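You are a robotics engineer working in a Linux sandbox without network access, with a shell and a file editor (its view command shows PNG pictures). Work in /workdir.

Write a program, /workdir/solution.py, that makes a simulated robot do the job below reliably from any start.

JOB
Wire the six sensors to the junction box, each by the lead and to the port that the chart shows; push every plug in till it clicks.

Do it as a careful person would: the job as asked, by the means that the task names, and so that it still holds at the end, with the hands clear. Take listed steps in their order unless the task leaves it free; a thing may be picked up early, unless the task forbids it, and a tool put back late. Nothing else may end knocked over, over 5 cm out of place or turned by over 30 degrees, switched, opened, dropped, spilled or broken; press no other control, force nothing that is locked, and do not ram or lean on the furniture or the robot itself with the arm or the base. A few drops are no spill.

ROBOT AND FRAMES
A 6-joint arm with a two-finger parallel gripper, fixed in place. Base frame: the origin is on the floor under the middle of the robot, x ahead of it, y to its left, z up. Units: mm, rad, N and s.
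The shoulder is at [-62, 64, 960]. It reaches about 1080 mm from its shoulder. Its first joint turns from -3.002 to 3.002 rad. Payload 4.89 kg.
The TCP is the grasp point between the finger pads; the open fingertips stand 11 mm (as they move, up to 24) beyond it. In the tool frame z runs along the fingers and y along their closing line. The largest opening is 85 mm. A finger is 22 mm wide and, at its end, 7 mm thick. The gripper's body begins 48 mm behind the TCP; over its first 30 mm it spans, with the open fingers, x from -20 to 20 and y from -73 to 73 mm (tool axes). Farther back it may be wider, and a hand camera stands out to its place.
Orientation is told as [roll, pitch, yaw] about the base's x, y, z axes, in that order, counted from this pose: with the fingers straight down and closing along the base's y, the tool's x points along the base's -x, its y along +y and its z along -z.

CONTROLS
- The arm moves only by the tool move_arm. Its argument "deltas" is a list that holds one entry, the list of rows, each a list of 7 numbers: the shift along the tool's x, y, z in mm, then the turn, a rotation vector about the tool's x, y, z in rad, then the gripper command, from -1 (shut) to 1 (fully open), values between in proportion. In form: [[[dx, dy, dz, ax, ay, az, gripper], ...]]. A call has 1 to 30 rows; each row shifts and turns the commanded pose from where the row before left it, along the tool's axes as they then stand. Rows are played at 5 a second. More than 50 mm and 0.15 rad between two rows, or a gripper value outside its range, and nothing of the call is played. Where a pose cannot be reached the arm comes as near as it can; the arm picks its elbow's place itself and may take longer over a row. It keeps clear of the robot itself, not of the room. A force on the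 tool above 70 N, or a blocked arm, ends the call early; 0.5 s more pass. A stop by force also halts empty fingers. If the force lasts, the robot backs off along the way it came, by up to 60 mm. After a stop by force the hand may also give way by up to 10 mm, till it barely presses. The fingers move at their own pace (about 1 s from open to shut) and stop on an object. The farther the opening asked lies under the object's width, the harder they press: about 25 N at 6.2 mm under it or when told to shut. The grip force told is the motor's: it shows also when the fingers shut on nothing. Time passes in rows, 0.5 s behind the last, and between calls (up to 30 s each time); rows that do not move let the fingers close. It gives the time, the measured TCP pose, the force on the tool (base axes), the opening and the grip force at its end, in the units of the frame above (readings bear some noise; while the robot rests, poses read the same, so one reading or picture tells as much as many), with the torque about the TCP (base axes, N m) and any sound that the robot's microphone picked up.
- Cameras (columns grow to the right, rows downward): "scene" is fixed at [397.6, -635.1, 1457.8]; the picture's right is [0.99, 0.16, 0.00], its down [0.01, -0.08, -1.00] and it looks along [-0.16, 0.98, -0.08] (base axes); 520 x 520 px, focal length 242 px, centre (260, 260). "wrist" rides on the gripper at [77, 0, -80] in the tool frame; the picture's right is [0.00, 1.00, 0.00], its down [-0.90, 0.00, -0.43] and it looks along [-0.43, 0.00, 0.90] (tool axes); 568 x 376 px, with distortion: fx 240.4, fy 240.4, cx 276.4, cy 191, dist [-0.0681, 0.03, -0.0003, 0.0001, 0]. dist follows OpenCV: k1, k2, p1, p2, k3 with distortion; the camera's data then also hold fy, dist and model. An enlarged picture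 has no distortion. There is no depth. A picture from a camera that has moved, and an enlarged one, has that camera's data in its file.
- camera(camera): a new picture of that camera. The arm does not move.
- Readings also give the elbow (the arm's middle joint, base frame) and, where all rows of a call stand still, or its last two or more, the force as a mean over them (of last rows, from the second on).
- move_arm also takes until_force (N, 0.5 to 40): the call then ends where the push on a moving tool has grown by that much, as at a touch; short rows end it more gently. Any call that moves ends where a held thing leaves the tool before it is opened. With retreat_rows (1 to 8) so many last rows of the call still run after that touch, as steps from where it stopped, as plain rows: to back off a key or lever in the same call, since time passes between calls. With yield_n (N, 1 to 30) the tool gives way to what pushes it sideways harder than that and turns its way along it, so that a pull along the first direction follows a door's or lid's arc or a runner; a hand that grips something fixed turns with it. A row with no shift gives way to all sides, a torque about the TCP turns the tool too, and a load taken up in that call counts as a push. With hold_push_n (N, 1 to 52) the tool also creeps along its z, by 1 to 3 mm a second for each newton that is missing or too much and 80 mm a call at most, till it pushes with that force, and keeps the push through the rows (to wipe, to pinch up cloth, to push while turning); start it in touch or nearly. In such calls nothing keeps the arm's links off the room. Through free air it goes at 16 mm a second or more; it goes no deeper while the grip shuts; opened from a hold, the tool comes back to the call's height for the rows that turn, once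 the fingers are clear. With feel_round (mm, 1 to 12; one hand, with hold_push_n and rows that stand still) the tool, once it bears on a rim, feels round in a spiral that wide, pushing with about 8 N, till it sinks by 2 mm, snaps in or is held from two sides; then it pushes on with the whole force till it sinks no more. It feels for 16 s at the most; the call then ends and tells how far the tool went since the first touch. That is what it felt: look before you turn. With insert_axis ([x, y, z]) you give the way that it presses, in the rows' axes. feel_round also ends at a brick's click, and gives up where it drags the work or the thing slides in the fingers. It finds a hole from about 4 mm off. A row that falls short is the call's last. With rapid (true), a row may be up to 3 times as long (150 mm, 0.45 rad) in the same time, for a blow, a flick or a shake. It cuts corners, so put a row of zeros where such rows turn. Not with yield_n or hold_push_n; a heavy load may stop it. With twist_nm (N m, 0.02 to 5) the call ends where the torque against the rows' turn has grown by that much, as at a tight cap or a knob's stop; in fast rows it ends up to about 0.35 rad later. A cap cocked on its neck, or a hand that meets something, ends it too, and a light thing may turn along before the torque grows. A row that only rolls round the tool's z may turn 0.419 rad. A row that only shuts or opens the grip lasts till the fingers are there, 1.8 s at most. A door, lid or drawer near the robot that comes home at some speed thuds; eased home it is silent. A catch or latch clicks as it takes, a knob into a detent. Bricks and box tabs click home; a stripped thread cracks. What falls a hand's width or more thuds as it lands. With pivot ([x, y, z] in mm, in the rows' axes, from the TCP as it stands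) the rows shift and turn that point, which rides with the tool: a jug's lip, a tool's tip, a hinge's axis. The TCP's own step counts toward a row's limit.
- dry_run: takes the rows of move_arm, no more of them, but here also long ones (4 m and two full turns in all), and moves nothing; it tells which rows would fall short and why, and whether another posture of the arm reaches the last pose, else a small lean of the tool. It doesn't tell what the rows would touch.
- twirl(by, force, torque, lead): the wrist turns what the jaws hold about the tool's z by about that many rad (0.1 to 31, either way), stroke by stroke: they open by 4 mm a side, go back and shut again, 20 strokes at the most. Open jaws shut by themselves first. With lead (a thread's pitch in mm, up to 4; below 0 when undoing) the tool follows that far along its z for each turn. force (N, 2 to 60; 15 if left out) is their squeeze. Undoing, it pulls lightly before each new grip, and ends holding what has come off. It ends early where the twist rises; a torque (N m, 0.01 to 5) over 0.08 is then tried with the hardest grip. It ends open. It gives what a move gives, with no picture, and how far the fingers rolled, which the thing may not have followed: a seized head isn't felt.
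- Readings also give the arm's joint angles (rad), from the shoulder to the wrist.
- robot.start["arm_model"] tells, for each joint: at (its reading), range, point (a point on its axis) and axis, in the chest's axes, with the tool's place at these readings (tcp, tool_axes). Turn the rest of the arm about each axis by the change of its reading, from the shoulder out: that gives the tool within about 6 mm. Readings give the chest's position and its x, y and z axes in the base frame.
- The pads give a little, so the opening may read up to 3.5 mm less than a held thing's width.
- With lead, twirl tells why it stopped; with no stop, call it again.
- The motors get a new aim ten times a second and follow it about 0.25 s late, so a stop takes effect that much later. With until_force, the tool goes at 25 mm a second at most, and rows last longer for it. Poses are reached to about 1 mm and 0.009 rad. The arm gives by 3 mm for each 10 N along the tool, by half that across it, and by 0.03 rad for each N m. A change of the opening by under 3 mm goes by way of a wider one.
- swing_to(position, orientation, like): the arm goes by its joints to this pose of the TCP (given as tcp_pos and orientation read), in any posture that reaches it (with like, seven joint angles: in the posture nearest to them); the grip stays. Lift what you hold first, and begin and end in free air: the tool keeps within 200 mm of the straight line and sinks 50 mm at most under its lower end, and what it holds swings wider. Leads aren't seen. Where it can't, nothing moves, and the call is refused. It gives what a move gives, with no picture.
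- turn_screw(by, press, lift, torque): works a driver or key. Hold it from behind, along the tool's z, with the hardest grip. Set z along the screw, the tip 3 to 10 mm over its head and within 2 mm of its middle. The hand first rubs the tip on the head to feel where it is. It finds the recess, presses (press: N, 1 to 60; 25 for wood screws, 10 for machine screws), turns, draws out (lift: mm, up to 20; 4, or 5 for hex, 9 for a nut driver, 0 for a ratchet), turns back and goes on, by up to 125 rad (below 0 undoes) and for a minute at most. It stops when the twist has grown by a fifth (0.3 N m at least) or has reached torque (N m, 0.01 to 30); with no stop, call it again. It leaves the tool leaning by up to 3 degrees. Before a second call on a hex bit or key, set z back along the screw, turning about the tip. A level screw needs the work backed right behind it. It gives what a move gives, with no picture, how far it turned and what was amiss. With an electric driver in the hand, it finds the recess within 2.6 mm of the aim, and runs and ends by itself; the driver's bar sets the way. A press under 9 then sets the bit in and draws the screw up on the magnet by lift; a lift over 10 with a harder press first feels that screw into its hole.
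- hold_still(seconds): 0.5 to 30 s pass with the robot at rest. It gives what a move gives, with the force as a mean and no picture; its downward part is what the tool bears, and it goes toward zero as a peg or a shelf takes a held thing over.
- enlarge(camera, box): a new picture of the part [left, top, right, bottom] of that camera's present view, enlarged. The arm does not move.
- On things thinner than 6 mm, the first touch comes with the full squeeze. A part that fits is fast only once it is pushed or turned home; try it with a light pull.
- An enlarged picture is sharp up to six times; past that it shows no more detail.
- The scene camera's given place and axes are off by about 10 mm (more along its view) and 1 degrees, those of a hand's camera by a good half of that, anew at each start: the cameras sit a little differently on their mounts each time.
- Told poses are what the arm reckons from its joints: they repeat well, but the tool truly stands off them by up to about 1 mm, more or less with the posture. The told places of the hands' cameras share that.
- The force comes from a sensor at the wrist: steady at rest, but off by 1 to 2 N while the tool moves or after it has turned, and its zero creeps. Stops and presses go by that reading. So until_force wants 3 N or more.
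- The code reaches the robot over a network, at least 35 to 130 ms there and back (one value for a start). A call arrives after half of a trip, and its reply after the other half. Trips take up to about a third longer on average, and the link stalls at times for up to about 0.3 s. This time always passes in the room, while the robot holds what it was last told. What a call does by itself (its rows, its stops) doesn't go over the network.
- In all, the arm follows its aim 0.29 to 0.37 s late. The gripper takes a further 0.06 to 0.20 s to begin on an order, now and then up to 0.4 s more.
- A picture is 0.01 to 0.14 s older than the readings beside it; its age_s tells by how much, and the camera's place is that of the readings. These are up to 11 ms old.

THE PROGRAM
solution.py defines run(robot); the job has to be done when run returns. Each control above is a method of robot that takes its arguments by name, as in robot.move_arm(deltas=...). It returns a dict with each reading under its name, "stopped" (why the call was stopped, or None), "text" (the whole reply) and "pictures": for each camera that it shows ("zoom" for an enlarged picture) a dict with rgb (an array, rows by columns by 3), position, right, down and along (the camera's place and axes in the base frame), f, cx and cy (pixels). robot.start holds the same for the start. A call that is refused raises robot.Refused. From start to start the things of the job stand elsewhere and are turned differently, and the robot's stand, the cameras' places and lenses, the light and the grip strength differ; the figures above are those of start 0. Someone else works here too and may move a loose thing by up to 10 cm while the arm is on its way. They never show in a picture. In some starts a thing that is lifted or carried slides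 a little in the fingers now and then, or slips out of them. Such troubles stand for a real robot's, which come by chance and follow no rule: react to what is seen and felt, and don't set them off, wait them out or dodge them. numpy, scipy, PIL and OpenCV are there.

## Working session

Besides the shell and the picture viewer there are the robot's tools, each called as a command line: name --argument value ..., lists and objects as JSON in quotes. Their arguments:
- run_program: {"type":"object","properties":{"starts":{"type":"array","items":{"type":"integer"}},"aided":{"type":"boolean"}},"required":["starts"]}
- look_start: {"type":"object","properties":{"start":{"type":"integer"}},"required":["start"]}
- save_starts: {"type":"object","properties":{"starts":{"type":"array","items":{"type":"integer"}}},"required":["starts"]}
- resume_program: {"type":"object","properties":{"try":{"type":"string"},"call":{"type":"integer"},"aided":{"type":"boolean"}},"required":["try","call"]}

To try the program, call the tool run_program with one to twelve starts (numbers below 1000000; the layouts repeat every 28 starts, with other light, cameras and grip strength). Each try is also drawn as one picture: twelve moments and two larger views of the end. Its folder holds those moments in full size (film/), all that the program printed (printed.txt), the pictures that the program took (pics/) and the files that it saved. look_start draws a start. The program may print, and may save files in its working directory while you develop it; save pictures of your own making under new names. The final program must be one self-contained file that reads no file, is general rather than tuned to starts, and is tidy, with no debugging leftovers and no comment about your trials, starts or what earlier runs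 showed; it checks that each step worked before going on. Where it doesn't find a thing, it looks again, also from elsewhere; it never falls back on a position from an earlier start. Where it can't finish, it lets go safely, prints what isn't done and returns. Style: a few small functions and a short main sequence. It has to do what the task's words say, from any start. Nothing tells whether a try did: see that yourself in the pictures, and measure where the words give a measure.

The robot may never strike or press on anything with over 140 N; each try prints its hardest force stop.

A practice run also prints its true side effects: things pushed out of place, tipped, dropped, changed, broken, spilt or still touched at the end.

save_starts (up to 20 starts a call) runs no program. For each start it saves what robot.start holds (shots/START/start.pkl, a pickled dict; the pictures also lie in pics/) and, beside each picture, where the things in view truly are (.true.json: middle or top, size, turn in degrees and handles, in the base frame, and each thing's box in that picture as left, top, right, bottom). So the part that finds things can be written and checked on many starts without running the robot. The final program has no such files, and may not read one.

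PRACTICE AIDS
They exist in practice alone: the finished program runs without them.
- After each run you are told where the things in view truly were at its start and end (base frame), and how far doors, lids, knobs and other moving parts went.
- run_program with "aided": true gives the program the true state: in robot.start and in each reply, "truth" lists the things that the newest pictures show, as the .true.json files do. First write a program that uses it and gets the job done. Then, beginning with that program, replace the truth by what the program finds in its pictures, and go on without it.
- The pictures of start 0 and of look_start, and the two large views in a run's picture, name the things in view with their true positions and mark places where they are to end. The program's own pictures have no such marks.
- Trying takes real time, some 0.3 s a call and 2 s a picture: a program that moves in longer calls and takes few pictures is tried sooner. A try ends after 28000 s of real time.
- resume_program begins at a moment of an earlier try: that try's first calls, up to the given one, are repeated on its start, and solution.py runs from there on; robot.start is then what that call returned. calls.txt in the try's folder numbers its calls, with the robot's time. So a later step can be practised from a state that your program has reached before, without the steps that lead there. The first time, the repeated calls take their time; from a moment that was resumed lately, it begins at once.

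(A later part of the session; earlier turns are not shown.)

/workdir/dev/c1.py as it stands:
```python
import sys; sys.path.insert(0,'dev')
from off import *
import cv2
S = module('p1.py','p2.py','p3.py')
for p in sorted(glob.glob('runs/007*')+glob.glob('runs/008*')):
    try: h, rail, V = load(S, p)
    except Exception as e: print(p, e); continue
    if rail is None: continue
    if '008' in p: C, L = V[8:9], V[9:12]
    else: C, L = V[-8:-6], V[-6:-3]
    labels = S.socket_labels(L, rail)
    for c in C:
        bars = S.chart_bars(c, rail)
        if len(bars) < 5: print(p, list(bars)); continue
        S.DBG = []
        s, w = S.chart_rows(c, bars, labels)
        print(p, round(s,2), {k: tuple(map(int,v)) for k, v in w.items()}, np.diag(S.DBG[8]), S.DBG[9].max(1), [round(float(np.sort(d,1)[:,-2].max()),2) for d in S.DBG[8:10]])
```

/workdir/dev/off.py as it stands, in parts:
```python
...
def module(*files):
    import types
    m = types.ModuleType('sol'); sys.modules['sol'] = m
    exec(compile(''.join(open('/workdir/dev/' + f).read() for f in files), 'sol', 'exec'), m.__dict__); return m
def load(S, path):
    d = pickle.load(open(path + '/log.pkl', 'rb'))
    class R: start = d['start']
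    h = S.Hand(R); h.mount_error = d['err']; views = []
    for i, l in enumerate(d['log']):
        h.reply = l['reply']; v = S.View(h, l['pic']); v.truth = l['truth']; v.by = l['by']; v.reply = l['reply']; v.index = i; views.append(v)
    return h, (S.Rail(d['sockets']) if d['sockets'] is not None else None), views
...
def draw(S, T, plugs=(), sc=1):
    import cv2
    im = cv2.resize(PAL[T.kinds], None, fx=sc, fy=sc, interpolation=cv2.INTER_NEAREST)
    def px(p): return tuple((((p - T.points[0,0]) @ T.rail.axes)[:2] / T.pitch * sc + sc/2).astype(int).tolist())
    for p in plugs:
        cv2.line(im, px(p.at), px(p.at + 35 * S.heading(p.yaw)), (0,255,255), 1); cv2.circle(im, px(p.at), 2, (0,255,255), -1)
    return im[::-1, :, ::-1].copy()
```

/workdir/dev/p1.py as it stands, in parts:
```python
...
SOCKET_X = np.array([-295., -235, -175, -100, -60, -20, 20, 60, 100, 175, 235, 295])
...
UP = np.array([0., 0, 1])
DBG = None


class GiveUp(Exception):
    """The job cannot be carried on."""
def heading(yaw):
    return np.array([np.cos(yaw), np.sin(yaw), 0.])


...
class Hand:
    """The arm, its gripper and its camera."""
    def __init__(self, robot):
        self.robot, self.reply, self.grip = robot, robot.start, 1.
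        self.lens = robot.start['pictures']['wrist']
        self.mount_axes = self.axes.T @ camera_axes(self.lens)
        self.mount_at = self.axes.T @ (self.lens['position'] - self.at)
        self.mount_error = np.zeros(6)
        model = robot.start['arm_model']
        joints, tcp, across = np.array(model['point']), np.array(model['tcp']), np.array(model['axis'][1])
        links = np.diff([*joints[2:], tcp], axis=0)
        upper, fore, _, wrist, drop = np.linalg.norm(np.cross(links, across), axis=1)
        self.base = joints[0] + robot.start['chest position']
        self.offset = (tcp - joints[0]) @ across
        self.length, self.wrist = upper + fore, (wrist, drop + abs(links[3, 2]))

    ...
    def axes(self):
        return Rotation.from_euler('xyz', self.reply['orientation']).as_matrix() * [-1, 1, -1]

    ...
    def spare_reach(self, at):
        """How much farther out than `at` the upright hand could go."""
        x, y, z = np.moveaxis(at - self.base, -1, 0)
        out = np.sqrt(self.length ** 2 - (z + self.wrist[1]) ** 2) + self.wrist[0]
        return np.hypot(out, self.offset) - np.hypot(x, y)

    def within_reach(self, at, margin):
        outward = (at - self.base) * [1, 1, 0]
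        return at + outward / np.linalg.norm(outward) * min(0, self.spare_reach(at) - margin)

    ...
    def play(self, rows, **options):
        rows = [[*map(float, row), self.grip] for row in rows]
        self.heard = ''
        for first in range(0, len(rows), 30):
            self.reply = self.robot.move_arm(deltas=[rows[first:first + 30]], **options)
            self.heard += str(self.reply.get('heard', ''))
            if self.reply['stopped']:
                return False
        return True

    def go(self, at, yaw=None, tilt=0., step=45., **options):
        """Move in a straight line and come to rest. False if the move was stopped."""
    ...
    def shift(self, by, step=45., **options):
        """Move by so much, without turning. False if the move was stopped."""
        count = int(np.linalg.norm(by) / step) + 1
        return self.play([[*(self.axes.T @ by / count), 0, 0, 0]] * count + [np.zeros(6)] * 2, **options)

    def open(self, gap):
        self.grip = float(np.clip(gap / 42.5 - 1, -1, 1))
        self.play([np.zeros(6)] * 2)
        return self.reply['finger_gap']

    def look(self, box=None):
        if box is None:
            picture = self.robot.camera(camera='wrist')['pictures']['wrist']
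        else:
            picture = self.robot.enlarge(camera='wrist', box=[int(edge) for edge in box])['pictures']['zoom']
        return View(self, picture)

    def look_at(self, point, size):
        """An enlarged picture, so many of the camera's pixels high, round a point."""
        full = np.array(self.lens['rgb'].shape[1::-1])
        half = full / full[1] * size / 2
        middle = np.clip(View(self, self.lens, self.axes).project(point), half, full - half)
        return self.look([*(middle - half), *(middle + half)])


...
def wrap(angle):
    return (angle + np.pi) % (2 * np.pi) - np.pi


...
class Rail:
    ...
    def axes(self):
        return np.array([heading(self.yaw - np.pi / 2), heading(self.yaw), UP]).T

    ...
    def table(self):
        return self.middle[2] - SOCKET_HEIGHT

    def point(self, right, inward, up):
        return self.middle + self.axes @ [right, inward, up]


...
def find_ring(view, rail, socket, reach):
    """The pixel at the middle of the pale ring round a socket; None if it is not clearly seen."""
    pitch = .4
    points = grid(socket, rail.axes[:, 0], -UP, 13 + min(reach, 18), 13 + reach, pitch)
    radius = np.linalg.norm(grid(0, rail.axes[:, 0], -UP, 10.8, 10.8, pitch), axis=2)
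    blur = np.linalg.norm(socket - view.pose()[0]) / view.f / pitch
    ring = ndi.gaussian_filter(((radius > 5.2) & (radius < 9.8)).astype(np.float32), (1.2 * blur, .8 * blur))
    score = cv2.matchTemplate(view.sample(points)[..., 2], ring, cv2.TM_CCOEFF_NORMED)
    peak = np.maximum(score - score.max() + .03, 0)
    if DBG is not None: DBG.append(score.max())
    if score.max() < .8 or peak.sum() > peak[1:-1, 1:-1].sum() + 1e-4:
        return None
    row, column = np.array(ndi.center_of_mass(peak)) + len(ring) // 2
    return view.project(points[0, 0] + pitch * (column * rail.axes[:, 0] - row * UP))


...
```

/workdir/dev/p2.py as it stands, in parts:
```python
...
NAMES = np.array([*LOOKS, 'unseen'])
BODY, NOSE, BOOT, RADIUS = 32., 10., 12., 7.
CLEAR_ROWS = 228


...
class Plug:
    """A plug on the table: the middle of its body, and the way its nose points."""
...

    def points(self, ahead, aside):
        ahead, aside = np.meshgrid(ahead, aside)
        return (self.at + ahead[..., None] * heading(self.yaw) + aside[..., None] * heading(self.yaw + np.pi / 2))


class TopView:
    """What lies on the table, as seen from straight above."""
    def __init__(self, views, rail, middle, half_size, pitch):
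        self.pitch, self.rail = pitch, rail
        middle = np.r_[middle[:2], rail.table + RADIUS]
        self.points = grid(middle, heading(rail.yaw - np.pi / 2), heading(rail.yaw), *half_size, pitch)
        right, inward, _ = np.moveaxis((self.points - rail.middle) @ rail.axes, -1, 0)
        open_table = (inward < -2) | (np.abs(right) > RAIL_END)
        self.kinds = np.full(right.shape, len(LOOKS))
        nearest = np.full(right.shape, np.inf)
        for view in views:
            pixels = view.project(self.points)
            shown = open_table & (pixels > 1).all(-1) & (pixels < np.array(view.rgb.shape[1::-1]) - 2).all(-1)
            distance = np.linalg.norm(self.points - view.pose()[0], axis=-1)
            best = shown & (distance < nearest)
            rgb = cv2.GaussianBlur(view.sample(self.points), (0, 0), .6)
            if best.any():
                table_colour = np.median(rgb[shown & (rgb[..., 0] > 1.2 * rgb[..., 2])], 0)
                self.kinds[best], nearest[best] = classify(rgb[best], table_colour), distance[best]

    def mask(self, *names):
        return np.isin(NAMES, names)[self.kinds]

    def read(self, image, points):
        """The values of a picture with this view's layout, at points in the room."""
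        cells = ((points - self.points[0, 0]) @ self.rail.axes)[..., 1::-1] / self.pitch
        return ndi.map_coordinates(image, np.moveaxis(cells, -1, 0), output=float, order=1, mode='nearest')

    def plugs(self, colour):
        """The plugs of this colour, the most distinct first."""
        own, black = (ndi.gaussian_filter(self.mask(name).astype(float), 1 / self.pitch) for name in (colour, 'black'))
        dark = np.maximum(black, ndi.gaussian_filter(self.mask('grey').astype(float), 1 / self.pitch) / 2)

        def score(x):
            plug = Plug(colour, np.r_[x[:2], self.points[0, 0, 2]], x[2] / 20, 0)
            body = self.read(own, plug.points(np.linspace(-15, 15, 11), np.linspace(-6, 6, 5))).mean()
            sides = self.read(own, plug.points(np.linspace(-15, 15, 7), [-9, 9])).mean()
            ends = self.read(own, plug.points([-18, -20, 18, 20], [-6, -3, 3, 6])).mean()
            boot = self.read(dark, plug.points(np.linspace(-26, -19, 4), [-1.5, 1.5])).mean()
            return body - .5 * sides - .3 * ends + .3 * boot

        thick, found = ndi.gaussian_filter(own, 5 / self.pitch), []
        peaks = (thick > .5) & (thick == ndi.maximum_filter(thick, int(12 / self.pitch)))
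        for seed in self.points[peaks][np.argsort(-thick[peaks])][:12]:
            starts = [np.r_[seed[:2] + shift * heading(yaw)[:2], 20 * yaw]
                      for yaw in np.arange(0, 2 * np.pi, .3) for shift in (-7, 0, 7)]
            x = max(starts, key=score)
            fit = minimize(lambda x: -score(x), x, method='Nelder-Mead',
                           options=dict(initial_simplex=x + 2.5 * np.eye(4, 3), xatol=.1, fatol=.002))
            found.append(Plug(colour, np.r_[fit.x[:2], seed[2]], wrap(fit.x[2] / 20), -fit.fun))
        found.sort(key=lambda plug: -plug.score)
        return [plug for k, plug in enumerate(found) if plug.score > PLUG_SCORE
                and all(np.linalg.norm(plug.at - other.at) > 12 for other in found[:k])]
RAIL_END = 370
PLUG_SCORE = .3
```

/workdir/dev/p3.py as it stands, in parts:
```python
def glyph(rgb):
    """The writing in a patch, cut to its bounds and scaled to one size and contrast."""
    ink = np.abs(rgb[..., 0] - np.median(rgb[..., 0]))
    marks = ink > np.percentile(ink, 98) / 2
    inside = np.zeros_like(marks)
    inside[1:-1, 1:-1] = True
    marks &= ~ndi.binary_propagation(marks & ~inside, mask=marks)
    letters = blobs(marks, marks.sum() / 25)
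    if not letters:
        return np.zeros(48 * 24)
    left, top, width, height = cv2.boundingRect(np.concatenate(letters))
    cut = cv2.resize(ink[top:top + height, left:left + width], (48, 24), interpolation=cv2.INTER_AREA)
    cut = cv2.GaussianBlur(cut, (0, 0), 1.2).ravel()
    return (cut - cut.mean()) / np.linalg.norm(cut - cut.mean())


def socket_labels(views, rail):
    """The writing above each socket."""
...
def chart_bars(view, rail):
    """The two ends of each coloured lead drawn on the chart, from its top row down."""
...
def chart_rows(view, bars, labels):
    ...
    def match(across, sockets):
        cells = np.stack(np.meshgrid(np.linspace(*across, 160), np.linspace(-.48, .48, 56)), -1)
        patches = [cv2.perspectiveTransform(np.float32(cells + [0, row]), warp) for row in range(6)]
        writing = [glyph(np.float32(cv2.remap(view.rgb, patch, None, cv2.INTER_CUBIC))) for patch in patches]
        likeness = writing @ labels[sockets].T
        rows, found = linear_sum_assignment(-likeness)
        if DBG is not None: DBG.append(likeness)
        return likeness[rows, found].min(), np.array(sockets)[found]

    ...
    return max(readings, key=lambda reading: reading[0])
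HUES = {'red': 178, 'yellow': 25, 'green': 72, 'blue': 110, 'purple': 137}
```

```bash
cd /workdir && sed -i 's|    return (cut - cut.mean()) / np.linalg.norm(cut - cut.mean())|    return (cut - cut.mean()) / (np.linalg.norm(cut - cut.mean()) + 1e-6)|' dev/p3.py && python dev/c1.py
```

```text
runs/007_start0 0.19 {'red': (0, 5), 'yellow': (1, 6), 'blue': (2, 4), 'green': (9, 3), 'white': (10, 7), 'purple': (11, 8)} [0.77 0.85 0.94 0.96 0.91 0.96] [0.38 0.41 0.56 0.36 0.46 0.4 ] [0.46, 0.53]
runs/007_start0 0.21 {'red': (0, 5), 'yellow': (1, 6), 'blue': (2, 4), 'green': (9, 3), 'white': (10, 7), 'purple': (11, 8)} [0.85 0.97 0.99 0.98 0.98 0.99] [0.33 0.37 0.56 0.34 0.42 0.46] [0.43, 0.5]
runs/007_start1 ['red', 'yellow', 'blue', 'purple']
runs/007_start1 0.0 {'white': (9, 5), 'red': (0, 4), 'yellow': (1, 3), 'blue': (2, 7), 'green': (10, 6), 'purple': (11, 8)} [0.83 0.97 0.98 0.98 0.   0.  ] [0.39 0.43 0.54 0.37 0.4  0.43] [0.43, 0.4]
runs/007_start2 ['red', 'yellow', 'blue', 'green']
runs/007_start2 ['red', 'yellow', 'blue', 'green']
runs/007_start3 ['red', 'yellow', 'blue', 'green']
runs/007_start3 0.0 {'red': (1, 6), 'yellow': (0, 4), 'white': (11, 3), 'blue': (9, 5), 'green': (10, 7), 'purple': (2, 8)} [-0.14 -0.18  0.    0.22  0.    0.  ] [0.17 0.33 0.   0.08 0.29 0.  ] [0.18, 0.25]
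runs/007_start6 0.15 {'red': (0, 3), 'yellow': (1, 6), 'blue': (2, 4), 'green': (9, 5), 'white': (10, 7), 'purple': (11, 8)} [0.68 0.9  0.97 0.95 0.92 0.97] [0.38 0.43 0.49 0.4  0.47 0.42] [0.45, 0.45]
runs/007_start6 0.17 {'red': (0, 3), 'yellow': (1, 6), 'blue': (2, 4), 'green': (9, 5), 'white': (10, 7), 'purple': (11, 8)} [0.82 0.96 0.99 0.97 0.98 0.99] [0.42 0.43 0.5  0.36 0.38 0.36] [0.43, 0.39]
runs/007_start9 ['red', 'yellow', 'blue', 'green']
runs/007_start9 ['red', 'yellow', 'blue', 'green']
runs/008_start0 0.95 {'red': (0, 5), 'yellow': (1, 3), 'blue': (2, 6), 'green': (9, 4), 'white': (10, 8), 'purple': (11, 7)} [0.96 0.99 0.99 0.97 0.97 0.96] [0.98 0.97 0.98 0.99 0.95 0.97] [0.45, 0.64]
runs/008_start11 0.9 {'red': (0, 5), 'yellow': (1, 3), 'blue': (2, 6), 'green': (9, 4), 'white': (10, 8), 'purple': (11, 7)} [0.96 0.98 0.98 0.98 0.98 0.99] [0.94 0.97 0.95 0.95 0.94 0.9 ] [0.42, 0.65]
runs/008_start12 0.92 {'red': (0, 5), 'yellow': (1, 3), 'blue': (2, 6), 'green': (9, 4), 'white': (10, 8), 'purple': (11, 7)} [0.94 0.97 0.97 0.98 0.98 0.98] [0.93 0.97 0.96 0.95 0.92 0.94] [0.46, 0.64]
```

```bash
cd /workdir
cat > dev/c2.py <<'E'
import sys; sys.path.insert(0,'dev')
from off import *
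import cv2
S = module('p1.py','p2.py','p3.py')
ims=[]
for p in ['runs/008_start0','runs/008_start11','runs/008_start12']:
    h, rail, V = load(S, p)
    T = S.TopView(V[12:16], rail, rail.point(0,-120,0), (640,220), 1.4)
    ims.append(cv2.resize(draw(S,T,[]), None, fx=1.5, fy=1.5, interpolation=cv2.INTER_NEAREST))
print([t for t in V[17].truth if 'lead' in str(t)][:1])
print([t.get('name') for t in V[12].truth])
cv2.imwrite('o.png', np.vstack(ims))
E
python dev/c2.py
```

```text
[{'name': 'red sensor lead', 'centre': [635.0, 473.0, 744.0], 'corners': [[739.0, 490.0, 747.0], [729.0, 522.0, 747.0], [550.0, 464.0, 745.0], [557.0, 432.0, 745.0]], 'top_z': 747.0}]
['red sensor lead', 'red sensor plug', 'red sensor plug', 'yellow sensor lead', 'yellow sensor plug', 'yellow sensor plug', 'blue sensor lead', 'blue sensor plug', 'blue sensor plug', 'green sensor lead', 'white sensor lead', 'purple sensor lead', 'purple sensor plug', 'purple sensor plug']
```

View /workdir/o.png

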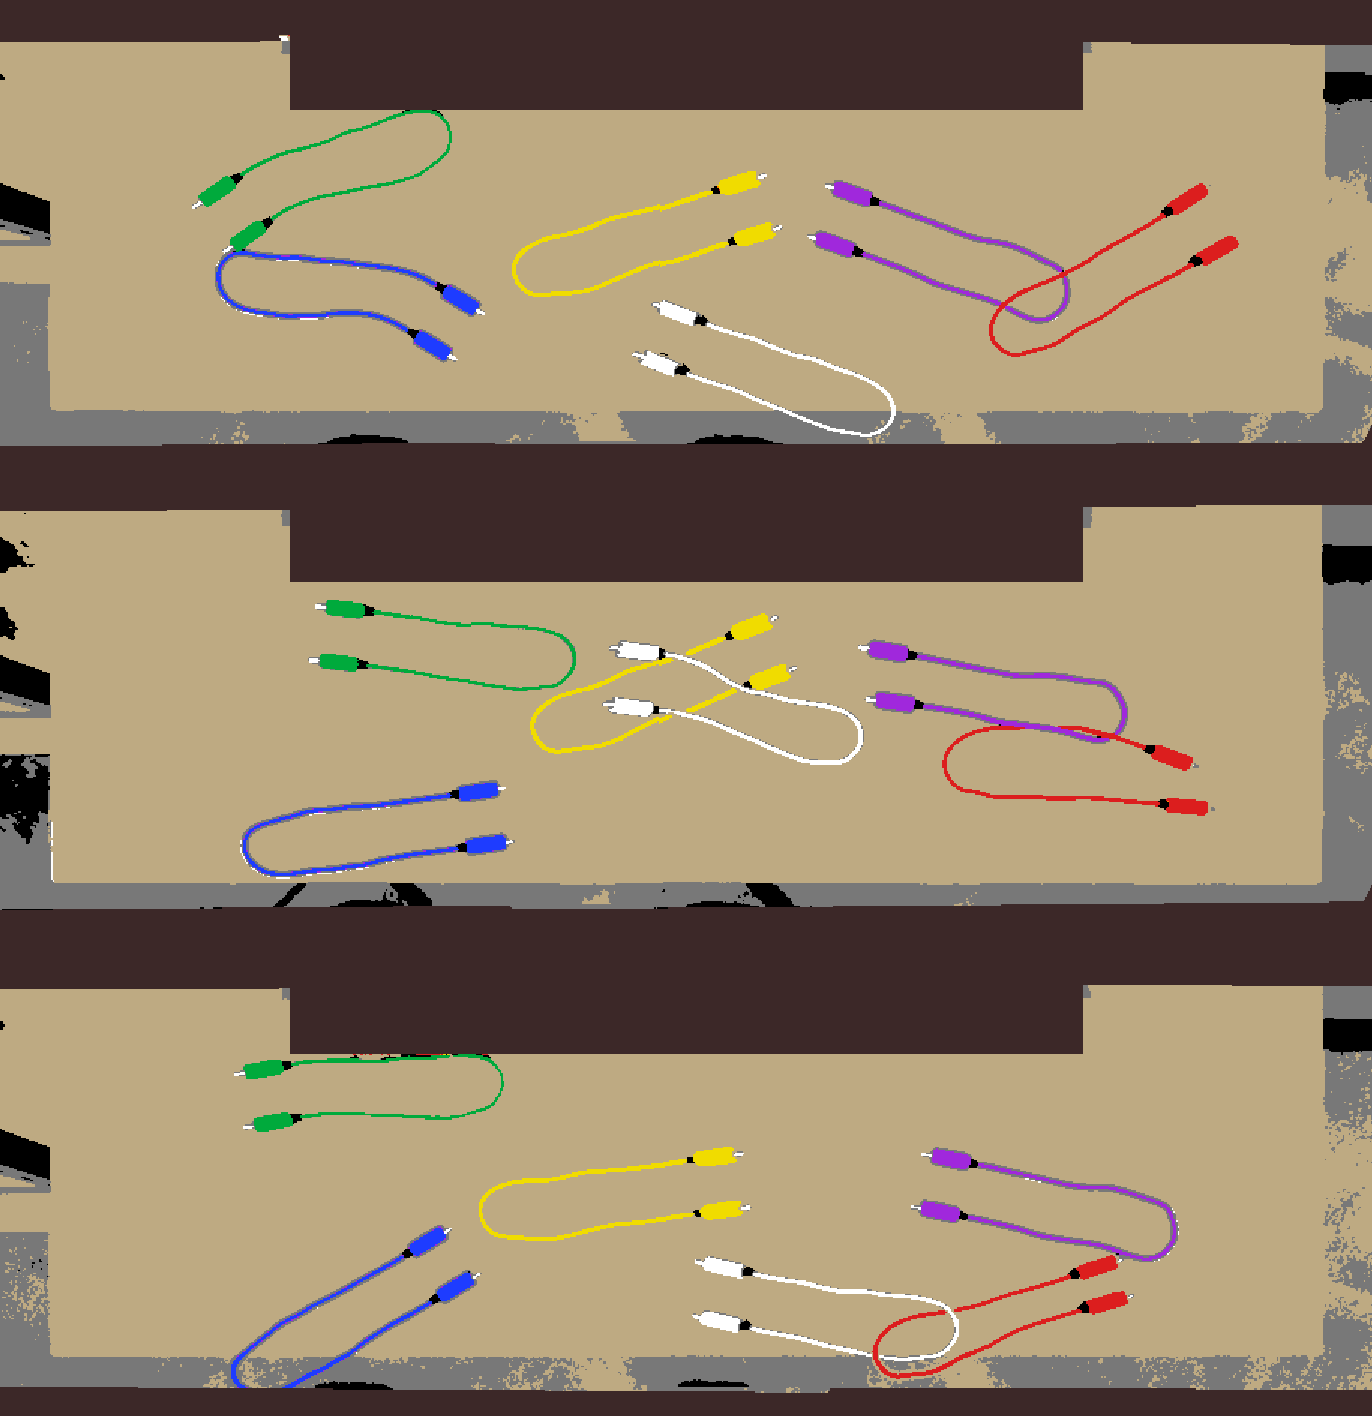

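```bash
cd /workdir && python - <<'E'
import re
s = open('dev/p1.py').read()
s = s.replace("DBG = None\n", "").replace("    if DBG is not None: DBG.append(score.max())\n", "")
s = re.sub(r"    if 0: print\('adjust'.*\n", "", s)
s = s.replace("""    return np.array([np.cos(yaw), np.sin(yaw), 0.])""", """    return np.stack([np.cos(yaw), np.sin(yaw), np.zeros_like(yaw, float)], -1)""")
s = s.replace("""        self.robot, self.reply, self.grip = robot, robot.start, 1.
""", """        self.robot, self.reply, self.grip, self.heard = robot, robot.start, 1., ''
""")
s = s.replace("""        self.heard = ''
        for first""", """        for first""")
s = s.replace("""self.heard += str(self.reply.get('heard', ''))""", """self.heard += str(self.reply.get('heard') or '')""")
open('dev/p1.py','w').write(s)
s = open('dev/p3.py').read()
s = s.replace("        if DBG is not None: DBG.append(likeness)\n", "")
s = s.replace("HUES = {'red': 178, 'yellow': 25, 'green': 72, 'blue': 110, 'purple': 137}\n", "")
s += '''

def read_chart(hand, rail):
    """{colour: (sensor's socket, port's socket)}, as the chart and the labels on the rail tell."""
    for right, up, tilt, box in [(0, 330, .65, (90, 0, 470, 235)), (0, 380, .6, (40, 0, 520, 235)),
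                                 (-150, 300, .75, (40, 0, 520, 235)), (150, 300, .75, (40, 0, 520, 235))]:
        views = []
        for x in (-235, 0, 235):
            hand.go(rail.point(x + right / 10, -120, 80), rail.yaw, .85)
            views.append(hand.look_at(rail.point(x, 0, 15), 170))
        hand.go(hand.within_reach(rail.point(right, -30, up), 10), rail.yaw, tilt)
        view = hand.look(box)
        bars = chart_bars(view, rail)
        if len(bars) == len(HUES):
            sureness, wiring = chart_rows(view, bars, socket_labels(views, rail))
            if sureness > .75:
                return wiring
    raise GiveUp('the chart could not be read')
'''
open('dev/p3.py','w').write(s)
s = open('dev/p2.py').read()
s = s.replace("RAIL_END = 370\nPLUG_SCORE = .3\n", "")
s = s.replace("CLEAR_ROWS = 228\n", "RAIL_END = 370\nPLUG_SCORE = .65\nHUES = {'red': 178, 'yellow': 25, 'green': 72, 'blue': 110, 'purple': 137}\nLEAD, STEP = 430., 8.\n")
s = s.replace("""    def points(self, ahead, aside):
        ahead, aside = np.meshgrid(ahead, aside)
        return (self.at + ahead[..., None] * heading(self.yaw) + aside[..., None] * heading(self.yaw + np.pi / 2))
""", """
def patch(at, yaw, ahead, aside):
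    \"\"\"For each place and yaw, the points that lie so far ahead of it and so far to its left.\"\"\"
    offsets = np.reshape(np.meshgrid(ahead, aside), (2, -1)).T
    return at[..., None, :] + offsets @ np.stack([heading(yaw), heading(yaw + np.pi / 2)], -2)
""")
s = s.replace("""            plug = Plug(colour, np.r_[x[:2], self.points[0, 0, 2]], x[2] / 20, 0)
""", """            pose = np.r_[x[:2], 0], x[2] / 20
""").replace("plug.points(", "patch(*pose, ")
s = s.replace("""distance[best]

""", """distance[best]
        fringe = self.mask('white', 'grey') & ndi.binary_dilation(self.mask('blue', 'purple'), iterations=2)
        self.kinds[fringe] = list(NAMES).index('table')

""")
s += '''
    def cable(self, colour, at, yaw):
        """Places and yaws along a lead, STEP apart, from `at` on as far as it can be followed."""
        own, path = ndi.gaussian_filter(self.mask(colour).astype(float), 1.5 / self.pitch), [(at, yaw)]
        while len(path) < LEAD / STEP:
            yaws = yaw + np.linspace(-.7, .7, 15)
            support = self.read(own, patch(at, yaws, [5, 8, 8, 11, 15, 20], 0)).mean(-1)
            if support.max() < .1:
                break
            yaw = yaws[support.argmax()]
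            at = at + STEP * heading(yaw)
            path.append((at, yaw))
        return [np.array(column) for column in zip(*path)]

    def clutter(self, colour, at, yaw, ahead, aside):
        """How much of a patch round each place is taken by something other than this lead or the bare table."""
        points = patch(at, yaw, np.arange(-ahead, ahead + 1, 2), np.arange(-aside, aside + 1, 2))
        return self.read(~self.mask(colour, 'table'), points).mean(-1)
'''
open('dev/p2.py','w').write(s)
E
cat > dev/p4.py <<'E'


def trailed(path, goals):
    """For each goal, where the first point of a limp rope ends when its last point is pulled there."""
    ropes = np.repeat(path[None], len(goals), 0)
    lengths = np.linalg.norm(np.diff(path, axis=0), axis=1)
    for _ in range(30):
        ropes[:, -1] += (goals - path[-1]) / 30
        for k in range(len(path) - 2, -1, -1):
            link = ropes[:, k] - ropes[:, k + 1]
            ropes[:, k] = ropes[:, k + 1] + link * np.minimum(1, lengths[k] / np.linalg.norm(link, axis=1))[:, None]
    ahead = ropes[:, 0] - ropes[:, 1]
    return ropes[:, 0], np.arctan2(ahead[:, 1], ahead[:, 0])


class Job:
    """The wiring as it stands, and the steps that carry it on."""

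    def __init__(self, hand, rail, wiring):
        self.hand, self.rail, self.wiring = hand, rail, wiring
        self.wired, self.failures = set(), dict.fromkeys(wiring, 0)

    def open_sockets(self, colour):
        return [socket for socket in self.wiring[colour] if socket not in self.wired]

    def survey(self):
        hand, rail, views = self.hand, self.rail, []
        for right in sorted((-280, 240), key=lambda x: np.linalg.norm(rail.point(x, 0, 0) - hand.at)):
            hand.go(hand.within_reach(rail.point(right, -130, 280), 40), rail.yaw)
            views += [hand.look([0, 0, 300, 228]), hand.look([268, 0, 568, 228])]
        return TopView(views, rail, rail.point(0, -120, 0), (640, 220), 1.4)

    def room(self, at, yaw):
        """What a hand that grips there has to spare: to the rail, the plugs in it, and the end of its reach."""
        def gap(depth, width, middle, half_size):
            points = patch(at, yaw, [-depth, 0, depth], np.linspace(-width, width, 7))
            beyond = np.abs(((points - self.rail.middle) @ self.rail.axes)[..., :2] - middle) - half_size
            return np.linalg.norm(np.maximum(beyond, 0), axis=-1).min(-1) - 5

        gaps = [gap(20, 68, (0, 40), (320, 40)), self.hand.spare_reach(at + 85 * UP) - 20]
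        return np.min(gaps + [gap(12, 38, (SOCKET_X[k], -33), (7, 33)) for k in self.wired], 0)

    def hindrance(self, top, plug):
        """0 for a plug that lies free, over 1 for one that cannot be picked up where it is."""
        on, beside = (top.clutter(plug.colour, plug.at, plug.yaw, 12, aside) for aside in (4, 18))
        return on / .1 + beside / .2 + 2 * (self.room(plug.at, plug.yaw) < 0)

    def choose(self, top):
        """The plug to go on with and its socket; None if no loose plug is seen."""
        options = []
        for colour in self.wiring:
            sockets = self.open_sockets(colour)
            plugs = top.plugs(colour)[:len(sockets)] if sockets else []
            for plug in plugs:
                other = plugs[-1] if plug is plugs[0] else plugs[0]
                for socket, second in zip(sockets, sockets[::-1]):
                    near, far, drag = (np.linalg.norm(p.at - self.rail.sockets[k])
                                       for p, k in ((plug, socket), (other, second), (other, socket)))
                    pull = -drag if self.hand.spare_reach(other.at) < 40 else max(drag - 380, 0)
                    cost = (1000 * len(sockets) + 400 * self.failures[colour] + 300 * min(self.hindrance(top, plug), 1)
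                            + np.linalg.norm(plug.at - self.rail.middle) + .2 * (near + far) + .3 * pull)
                    options.append((cost, plug, socket))
        return min(options, key=lambda option: option[0])[1:] if options else (None, None)

    def hover(self, at, yaw):
        """Bring the narrowly opened hand to where its camera looks closely at a place on the table."""
        self.hand.open(24)
        self.hand.go(self.hand.within_reach(at + 125 * UP, 15), yaw)
        self.hand.go(at + 83 * UP, yaw)
        return TopView([self.hand.look([120, 20, 440, 228])], self.rail, at, (70, 70), .5)

    def pick(self, plug):
        """Grip the plug by its body. Gives how far its axis lies below the TCP, or None."""
        hand = self.hand
        near = self.hover(plug.at, plug.yaw)
        seen = [other for other in near.plugs(plug.colour) if np.linalg.norm(other.at - plug.at) < 15]
        if not seen or self.hindrance(near, seen[0]) > 1.2:
            return None
        plug = seen[0]
        depth = 18 if self.hindrance(near, plug) < .1 else 22.5
        hand.go(plug.at + 50 * UP, plug.yaw)
        hand.go(plug.at + depth * UP, plug.yaw, step=3, until_force=5)
        depth = hand.at[2] - plug.at[2]
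        return depth if depth < 24.5 and 12 < hand.open(0) < 15 else None

    def carry(self, socket, depth):
        """Bring the gripped plug in front of the socket. False if it is lost or its lead is caught."""
        hand, rail, socket = self.hand, self.rail, self.rail.sockets[socket]
        front = socket + rail.axes @ [0, -48, depth]
        stages = [(hand.at + 70 * UP, hand.yaw), (socket + rail.axes @ [0, -125, 50], rail.yaw),
                  (front, rail.yaw), (front, rail.yaw)]
        return all(hand.go(at, yaw, until_force=7) and hand.reply['finger_gap'] > 11 for at, yaw in stages)

    def push_home(self):
        """Push the gripped plug into the socket before it. True if it clicked."""
        hand, clicks = self.hand, self.hand.heard.count('snap')
        hand.look_at(hand.at - 18 * UP + 8 * heading(self.rail.yaw), 150)
        hand.shift(heading(self.rail.yaw) * 42, step=1.5, until_force=20)
        if hand.heard.count('snap') == clicks:
            hand.play([np.zeros(6)] * 3, hold_push_n=20, feel_round=6, insert_axis=[-1, 0, 0])
        return hand.heard.count('snap') > clicks

    def let_go(self):
        self.hand.open(22)
        self.hand.shift(70 * UP)

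    def wire(self, plug, socket):
        """Take the plug to the socket and push it in; failing that, lay it back. True if it is in."""
        hand, depth = self.hand, self.pick(plug)
        if depth is not None:
            home, yaw = hand.at, hand.yaw
            if self.carry(socket, depth) and self.push_home():
                self.wired.add(socket)
            elif hand.reply['finger_gap'] > 11:
                inward = (hand.at - self.rail.middle) @ self.rail.axes[:, 1]
                hand.shift(self.rail.axes[:, 1] * min(0, -90 - inward), until_force=15)
                hand.go(home + 70 * UP, yaw, until_force=10)
                hand.go(home + 3 * UP, yaw, until_force=6)
        self.let_go()
        return socket in self.wired

    def tug(self, top, plug):
        """Pull the plug by its cable to where it can be picked up."""
        hand, colour = self.hand, plug.colour
        path, yaws = top.cable(colour, plug.at - (BODY / 2 + BOOT) * heading(plug.yaw), plug.yaw + np.pi)
        clutter = top.clutter(colour, path, yaws, 12, 14)
        awkward = np.arange(len(path)) * STEP + 3000 * clutter + 1000 * (self.room(path, yaws) < 0)
        hold = 2 + awkward[2:].argmin() if len(path) > 2 else None
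        if hold is None or awkward[hold] > 1000:
            return False
        at, yaw = path[hold], self.rail.yaw + wrap(2 * (yaws[hold] - self.rail.yaw)) / 2
        shifts = np.concatenate([far * heading(np.arange(24) * np.pi / 12) for far in (50, 80, 110, 150, 200)])
        merit = np.minimum(self.room(at + shifts, np.full(len(shifts), yaw)), 0) * 100 - .05 * np.linalg.norm(shifts, axis=1)
        merit -= 100 * top.clutter(colour, at + shifts, np.full(len(shifts), yaw), 20, 20)
        for places, turns in (trailed(np.vstack([plug.at, path[:hold + 1]]), at + shifts),
                              (plug.at + shifts, np.full(len(shifts), plug.yaw))):
            merit += np.minimum(self.room(places, turns), 35) - 150 * top.clutter(colour, places, turns, 30, 30)
        for socket in set(self.wiring[colour]) & self.wired:
            anchor = self.rail.sockets[socket] - 60 * self.rail.axes[:, 1]
            merit -= 5 * np.maximum(np.linalg.norm(at + shifts - anchor, axis=1) - (LEAD - 50 - hold * STEP), 0)
        hand.open(20)
        hand.go(hand.within_reach(at + 125 * UP, 15), yaw)
        hand.go(at + 60 * UP, yaw)
        hand.go(at + 16 * UP, yaw, step=3, until_force=4)
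        hand.open(0)
        hand.shift(18 * UP, until_force=6)
        hand.shift(shifts[merit.argmax()], until_force=5)
        hand.shift(-12 * UP, until_force=5)
        self.let_go()
        return True

    def step(self):
        top = self.survey()
        plug, socket = self.choose(top)
        if plug is None:
            raise GiveUp('no loose plug is to be seen')
        if self.hindrance(top, plug) > 1 or self.failures[plug.colour] % 3 == 2:
            self.tug(top, plug)
            self.failures[plug.colour] += self.failures[plug.colour] % 3 == 2
        elif not self.wire(plug, socket):
            self.failures[plug.colour] += 1


def run(robot):
    hand = Hand(robot)
    try:
        rail = find_rail(hand)
        job = Job(hand, rail, read_chart(hand, rail))
        for _ in range(24):
            if len(job.wired) < len(SOCKET_X):
                job.step()
        job.survey()
    except (GiveUp, robot.Refused) as reason:
        print('Not done:', reason)
E
cat > dev/dbg.py <<'E'


# ---- dev logging
import pickle, inspect
np.set_printoptions(precision=1, suppress=True, linewidth=170)
LOG, STATE, EVENTS = [], {}, []
def note(*a):
    EVENTS.append('[v%d t%.0f] ' % (len(LOG), STATE['hand'].reply['time_s']) + ' '.join(str(x) for x in a))
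_look = Hand.look
def _logged(self, box=None, *a, **k):
    r0 = self.robot
    class Spy:
        def camera(s, **k): s.r = r0.camera(**k); return s.r
        def enlarge(s, **k): s.r = r0.enlarge(**k); return s.r
    spy = self.robot = Spy()
    try: v = _look(self, box, *a, **k)
    finally: self.robot = r0
    LOG.append(dict(pic=list(spy.r['pictures'].values())[0], reply={k: x for k, x in self.reply.items() if k not in ('truth', 'pictures')}, truth=spy.r.get('truth'), by=[f.function for f in inspect.stack()[1:4]], box=box, wired=set(STATE['job'].wired) if 'job' in STATE else set()))
    if spy.r.get('heard'): note('HEARD in look', spy.r['heard'])
    v.index = len(LOG) - 1
    return v
Hand.look = _logged
def loc(p): return ((p - STATE['rail'].middle) @ STATE['rail'].axes).round(1) if 'rail' in STATE else p
def short(x):
    if isinstance(x, Plug): return '%s%s/%d s%.2f' % (x.colour, loc(x.at)[:2].round(), np.degrees(wrap(x.yaw - STATE['rail'].yaw)), x.score)
    if isinstance(x, (TopView, View, Hand, Rail)): return '.'
    if isinstance(x, tuple): return ' '.join(short(y) for y in x)
    if isinstance(x, float): return '%.2f' % x
    return str(x)
_play = Hand.play
def _play2(self, rows, **o):
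    n = len(self.heard); ok = _play(self, rows, **o); r = self.reply
    if not ok or len(self.heard) > n or 'feel_round' in o:
        by = [f.function for f in inspect.stack()[1:5] if f.function not in ('go', 'shift', '<genexpr>', 'w')][0]
        F = np.array(r['wrist_force']) @ STATE['rail'].axes if 'rail' in STATE else r['wrist_force']
        note('    ', by, loc(self.at), 'F', F, 'gap', r['finger_gap'], self.heard[n:], str(r['stopped'])[:70], r['text'][:400] if 'feel_round' in o else '')
    return ok
Hand.play = _play2
def spy_on(cls, name):
    f = getattr(cls, name)
    def w(self, *a, **k):
        if cls is Job: STATE['job'] = self
        r = f(self, *a, **k); note(name, short(a), '->', short(r), 'gap', STATE['hand'].reply['finger_gap']); return r
    setattr(cls, name, w)
for name in SPIED if 'SPIED' in globals() else ('choose', 'pick', 'carry', 'push_home', 'tug'):
    spy_on(Job, name)
_init = Hand.__init__
def _init2(self, robot):
    _init(self, robot); STATE['hand'] = self
Hand.__init__ = _init2
_find = find_rail
def find_rail(hand):
    STATE['rail'] = _find(hand); return STATE['rail']
_rows = chart_rows
def chart_rows(*a):
    r = _rows(*a); note('chart', round(r[0], 2), {c: tuple(map(int, v)) for c, v in r[1].items()}); return r
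_run = run
def run(robot):
    try: _run(robot)
    finally:
        h = STATE['hand']
        open('events.txt', 'w').write('\n'.join(EVENTS) + '\n')
        cnt = lambda s: sum(s in e for e in EVENTS)
        print('wired', len(STATE['job'].wired) if 'job' in STATE else None, 'steps', cnt('choose'), 'tugs', cnt('] tug'), 'pops', h.heard.count('pop'), 'thuds', h.heard.count('thud'))
        pickle.dump(dict(log=LOG, start={k: v for k, v in robot.start.items()}, err=h.mount_error, sockets=STATE['rail'].sockets if 'rail' in STATE else None), open('log.pkl', 'wb'))
E
cat > dev/mk.sh <<'E'
cd /workdir; cat dev/p1.py dev/p2.py dev/p3.py dev/p4.py > dev/clean.py; cat dev/clean.py dev/dbg.py > solution.py; python -m pyflakes dev/clean.py 2>/dev/null; python -c "import solution"
E
sed -i "s/v.reply = l\['reply'\];/v.reply = l['reply']; v.wired = l.get('wired', set());/" dev/off.py
sh dev/mk.sh
cat > dev/c3.py <<'E'
import sys; sys.path.insert(0,'dev')
from off import *
import time
S = module('clean.py')
W = {'red': (0, 5), 'yellow': (1, 3), 'blue': (2, 6), 'green': (9, 4), 'white': (10, 8), 'purple': (11, 7)}
for p in ['runs/008_start0','runs/008_start11','runs/008_start12']:
    h, rail, V = load(S, p)
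    t=time.time()
    T = S.TopView(V[12:16], rail, rail.point(0,-120,0), (640,220), 1.4)
    job = S.Job(h, rail, W)
    print(job.choose(T), time.time()-t)
    for c in W:
        for pl in T.plugs(c):
            path,y = T.cable(c, pl.at-28*S.heading(pl.yaw), pl.yaw+np.pi)
            print(c, round(pl.score,2), round(job.hindrance(T,pl),2), round(job.room(pl.at,pl.yaw)), len(path), end=' | ')
    print()
E
python dev/c3.py
```

```text
(Plug(colour='yellow', at=array([381.63, 614.8 , 747.86]), yaw=np.float64(0.27931620303451954), score=np.float64(0.9935420417315576)), 1) 0.7064833641052246
red 1.05 2.0 -25 54 | red 1.04 2.0 -35 54 | yellow 0.99 0.0 43 54 | yellow 0.98 2.0 -5 54 | blue 1.09 0.02 149 54 | blue 1.09 0.04 106 54 | green 1.13 0.0 116 54 | green 1.12 0.25 117 54 | white 1.09 0.15 163 54 | white 1.08 0.1 116 54 | purple 1.1 0.0 52 54 | purple 1.09 0.0 4 54 | 
(Plug(colour='purple', at=array([564.14, 518.39, 746.63]), yaw=np.float64(3.0142858151570007), score=np.float64(1.0906357547160292)), 11) 0.7029552459716797
red 1.07 0.0 46 11 | red 1.04 0.0 56 38 | yellow 0.97 2.0 -5 54 | yellow 0.96 0.34 15 54 | blue 1.07 0.03 172 54 | blue 1.06 0.05 123 54 | green 1.1 2.03 -5 54 | green 1.1 0.05 5 54 | white 0.99 2.81 -5 54 | white 0.97 0.36 45 54 | purple 1.11 2.0 -5 54 | purple 1.09 0.0 39 54 | 
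(Plug(colour='yellow', at=array([396.27, 634.24, 746.96]), yaw=np.float64(-3.0141068163335367), score=np.float64(0.8225210840861132)), 3) 0.682931661605835
red 1.07 0.1 66 54 | red 1.06 0.0 78 54 | yellow 0.96 0.0 73 54 | yellow 0.82 0.0 23 1 | blue 1.07 0.03 146 21 | blue 1.06 0.06 103 27 | green 1.11 0.01 52 54 | green 1.1 0.01 52 54 | white 1.07 0.15 176 54 | white 1.05 0.12 126 54 | purple 1.07 0.0 25 54 | purple 1.06 0.0 74 54 | 
```

```bash
cd /workdir && python - <<'E'
s = open('dev/p2.py').read()
s = s.replace("""        self.kinds[fringe] = list""", """        fringe |= self.mask('grey') & ndi.binary_dilation(self.mask('white'), iterations=2)
        self.kinds[fringe] = list""")
s = s.replace("""            x = max(starts, key=score)
            fit = minimize(lambda x: -score(x), x, method='Nelder-Mead',
                           options=dict(initial_simplex=x + 2.5 * np.eye(4, 3), xatol=.1, fatol=.002))
            found.append(Plug(colour, np.r_[fit.x[:2], seed[2]], wrap(fit.x[2] / 20), -fit.fun))
""", """            best = max(starts, key=score)
            for x in best, best + [0, 0, 20 * np.pi]:
                fit = minimize(lambda x: -score(x), x, method='Nelder-Mead',
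                               options=dict(initial_simplex=x + 2.5 * np.eye(4, 3), xatol=.1, fatol=.002))
                found.append(Plug(colour, np.r_[fit.x[:2], seed[2]], wrap(fit.x[2] / 20), -fit.fun))
""")
s = s.replace("""            return body - .5 * sides - .3 * ends + .3 * boot
""", """            cable = self.read(own, patch(*pose, [-32, -35], 0)).mean()
            return body - .5 * sides - .3 * ends + .3 * boot + .1 * cable
""").replace("PLUG_SCORE = .65", "PLUG_SCORE = .7")
open('dev/p2.py','w').write(s)
E
sh dev/mk.sh; python dev/c3.py
```

```text
(Plug(colour='yellow', at=array([381.17, 614.66, 747.86]), yaw=np.float64(0.2872962042229932), score=np.float64(1.0909449546001952)), 1) 0.9522676467895508
red 1.14 2.0 -25 54 | red 1.13 2.0 -35 54 | yellow 1.09 0.0 43 54 | yellow 1.07 2.0 -5 54 | blue 1.17 0.02 149 54 | blue 1.17 0.04 106 54 | green 1.22 0.0 116 54 | green 1.21 0.25 117 54 | white 1.17 0.0 116 54 | white 1.17 0.05 163 54 | purple 1.18 0.0 52 54 | purple 1.18 0.0 4 54 | 
(Plug(colour='white', at=array([319.53, 513.17, 746.63]), yaw=np.float64(3.037208851430142), score=np.float64(1.033790745011657)), 10) 1.0686101913452148
red 1.16 0.0 46 11 | red 1.13 0.0 56 38 | yellow 1.07 2.0 -5 54 | yellow 1.0 0.29 16 54 | blue 1.16 0.03 172 54 | blue 1.14 0.05 123 54 | green 1.19 0.05 5 54 | green 1.19 2.03 -5 54 | white 1.06 2.49 -5 54 | white 1.03 0.14 45 54 | purple 1.21 2.0 -5 54 | purple 1.18 0.0 39 54 | 
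(Plug(colour='yellow', at=array([396.56, 634.29, 746.96]), yaw=np.float64(0.14207901651593424), score=np.float64(1.0469275788501111)), 3) 0.9827003479003906
red 1.16 0.11 66 54 | red 1.15 0.0 78 54 | yellow 1.06 0.0 73 54 | yellow 1.05 0.0 23 54 | blue 1.15 0.04 146 21 | blue 1.14 0.05 104 27 | green 1.2 0.01 52 54 | green 1.18 0.01 52 54 | white 1.15 0.0 176 54 | white 1.14 0.0 126 54 | purple 1.15 0.0 25 54 | purple 1.15 0.0 74 54 | 
```

run_program --starts '[0,11]' --aided true

```text
start 0: the program ran to its end; ended at 678 s after 299 calls; force stops 0; side effects: none; picture: runs/009_start0/film.png
truly, at the start (base frame, mm): red sensor lead middle [689.0, 557.0, 744.0]; red sensor plug middle [814.0, 598.0, 747.0], turned -60.0 degrees; red sensor plug middle [786.0, 645.0, 747.0], turned -57.0 degrees; yellow sensor lead middle [253.0, 600.0, 743.0]; yellow sensor plug middle [370.0, 661.0, 747.0], turned -74.0 degrees; blue sensor lead middle [-25.0, 565.0, 743.0]; blue sensor plug middle [83.0, 510.0, 747.0], turned 59.0 degrees; blue sensor plug middle [109.0, 552.0, 747.0], turned -122.0 degrees; green sensor lead middle [13.0, 685.0, 743.0]; white sensor lead middle [425.0, 471.0, 742.0]; white sensor plug middle [295.0, 493.0, 747.0], turned 69.0 degrees; white sensor plug middle [313.0, 540.0, 747.0], turned 69.0 degrees; purple sensor lead middle [589.0, 585.0, 743.0]; purple sensor plug middle [459.0, 604.0, 747.0], turned -110.0 degrees
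truly, at the end (base frame, mm): red sensor lead middle [163.0, 610.0, 764.0]; red sensor plug middle [300.0, 716.0, 785.0], turned -172.0 degrees; red sensor plug middle [25.0, 716.0, 784.0], turned -72.0 degrees; yellow sensor lead middle [143.0, 610.0, 764.0]; yellow sensor plug middle [85.0, 716.0, 785.0], turned -145.0 degrees; yellow sensor plug middle [220.0, 716.0, 785.0], turned -1.0 degrees; blue sensor lead middle [282.0, 672.0, 765.0]; blue sensor plug middle [145.0, 716.0, 785.0], turned 149.0 degrees; blue sensor plug middle [340.0, 716.0, 785.0], turned 3.0 degrees; green sensor lead middle [378.0, 628.0, 769.0]; green sensor plug middle [260.0, 716.0, 785.0], turned -109.0 degrees; green sensor plug middle [495.0, 716.0, 785.0], turned 0.0 degrees; white sensor lead middle [487.0, 606.0, 767.0]; white sensor plug middle [555.0, 716.0, 785.0], turned 0.0 degrees; white sensor plug middle [420.0, 716.0, 785.0], turned -1.0 degrees; purple sensor lead middle [498.0, 603.0, 763.0]
wired 12 steps 13 tugs 1 pops 0 thuds 0

start 11: the program ran to its end; ended at 949 s after 465 calls; force stops 0; side effects: none; picture: runs/009_start11/film.png
truly, at the start (base frame, mm): red sensor lead middle [703.0, 459.0, 743.0]; red sensor plug middle [836.0, 421.0, 747.0], turned 85.0 degrees; red sensor plug middle [822.0, 467.0, 747.0], turned 20.0 degrees; yellow sensor lead middle [319.0, 519.0, 743.0]; yellow sensor plug middle [449.0, 541.0, 747.0], turned 111.0 degrees; yellow sensor plug middle [432.0, 588.0, 747.0], turned -69.0 degrees; blue sensor lead middle [51.0, 391.0, 743.0]; blue sensor plug middle [183.0, 385.0, 747.0], turned 99.0 degrees; blue sensor plug middle [175.0, 434.0, 747.0], turned 100.0 degrees; green sensor lead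 middle [177.0, 565.0, 743.0]; green sensor plug middle [46.0, 555.0, 747.0], turned -97.0 degrees; green sensor plug middle [51.0, 605.0, 747.0], turned -97.0 degrees; white sensor lead middle [445.0, 506.0, 745.0]; white sensor plug middle [318.0, 514.0, 747.0], turned -97.0 degrees; white sensor plug middle [325.0, 566.0, 747.0], turned -97.0 degrees; purple sensor lead middle [690.0, 522.0, 744.0]
truly, at the end (base frame, mm): red sensor lead middle [686.0, 417.0, 744.0]; red sensor plug middle [809.0, 423.0, 747.0], turned -66.0 degrees; red sensor plug middle [809.0, 485.0, 747.0], turned -63.0 degrees; yellow sensor lead middle [214.0, 511.0, 759.0]; yellow sensor plug middle [135.0, 615.0, 784.0], turned -86.0 degrees; yellow sensor plug middle [269.0, 613.0, 784.0], turned -167.0 degrees; blue sensor lead middle [299.0, 501.0, 757.0]; blue sensor plug middle [390.0, 616.0, 785.0], turned -166.0 degrees; blue sensor plug middle [195.0, 615.0, 783.0], turned -106.0 degrees; green sensor lead middle [403.0, 506.0, 770.0]; green sensor plug middle [545.0, 616.0, 785.0], turned -180.0 degrees; green sensor plug middle [195.0, 475.0, 747.0], turned -88.0 degrees; white sensor lead middle [554.0, 505.0, 780.0]; white sensor plug middle [470.0, 616.0, 785.0], turned -180.0 degrees; purple sensor lead middle [675.0, 462.0, 756.0]; purple sensor plug middle [600.0, 374.0, 749.0], turned 24.0 degrees
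wired 9 steps 24 tugs 14 pops 1 thuds 0
```

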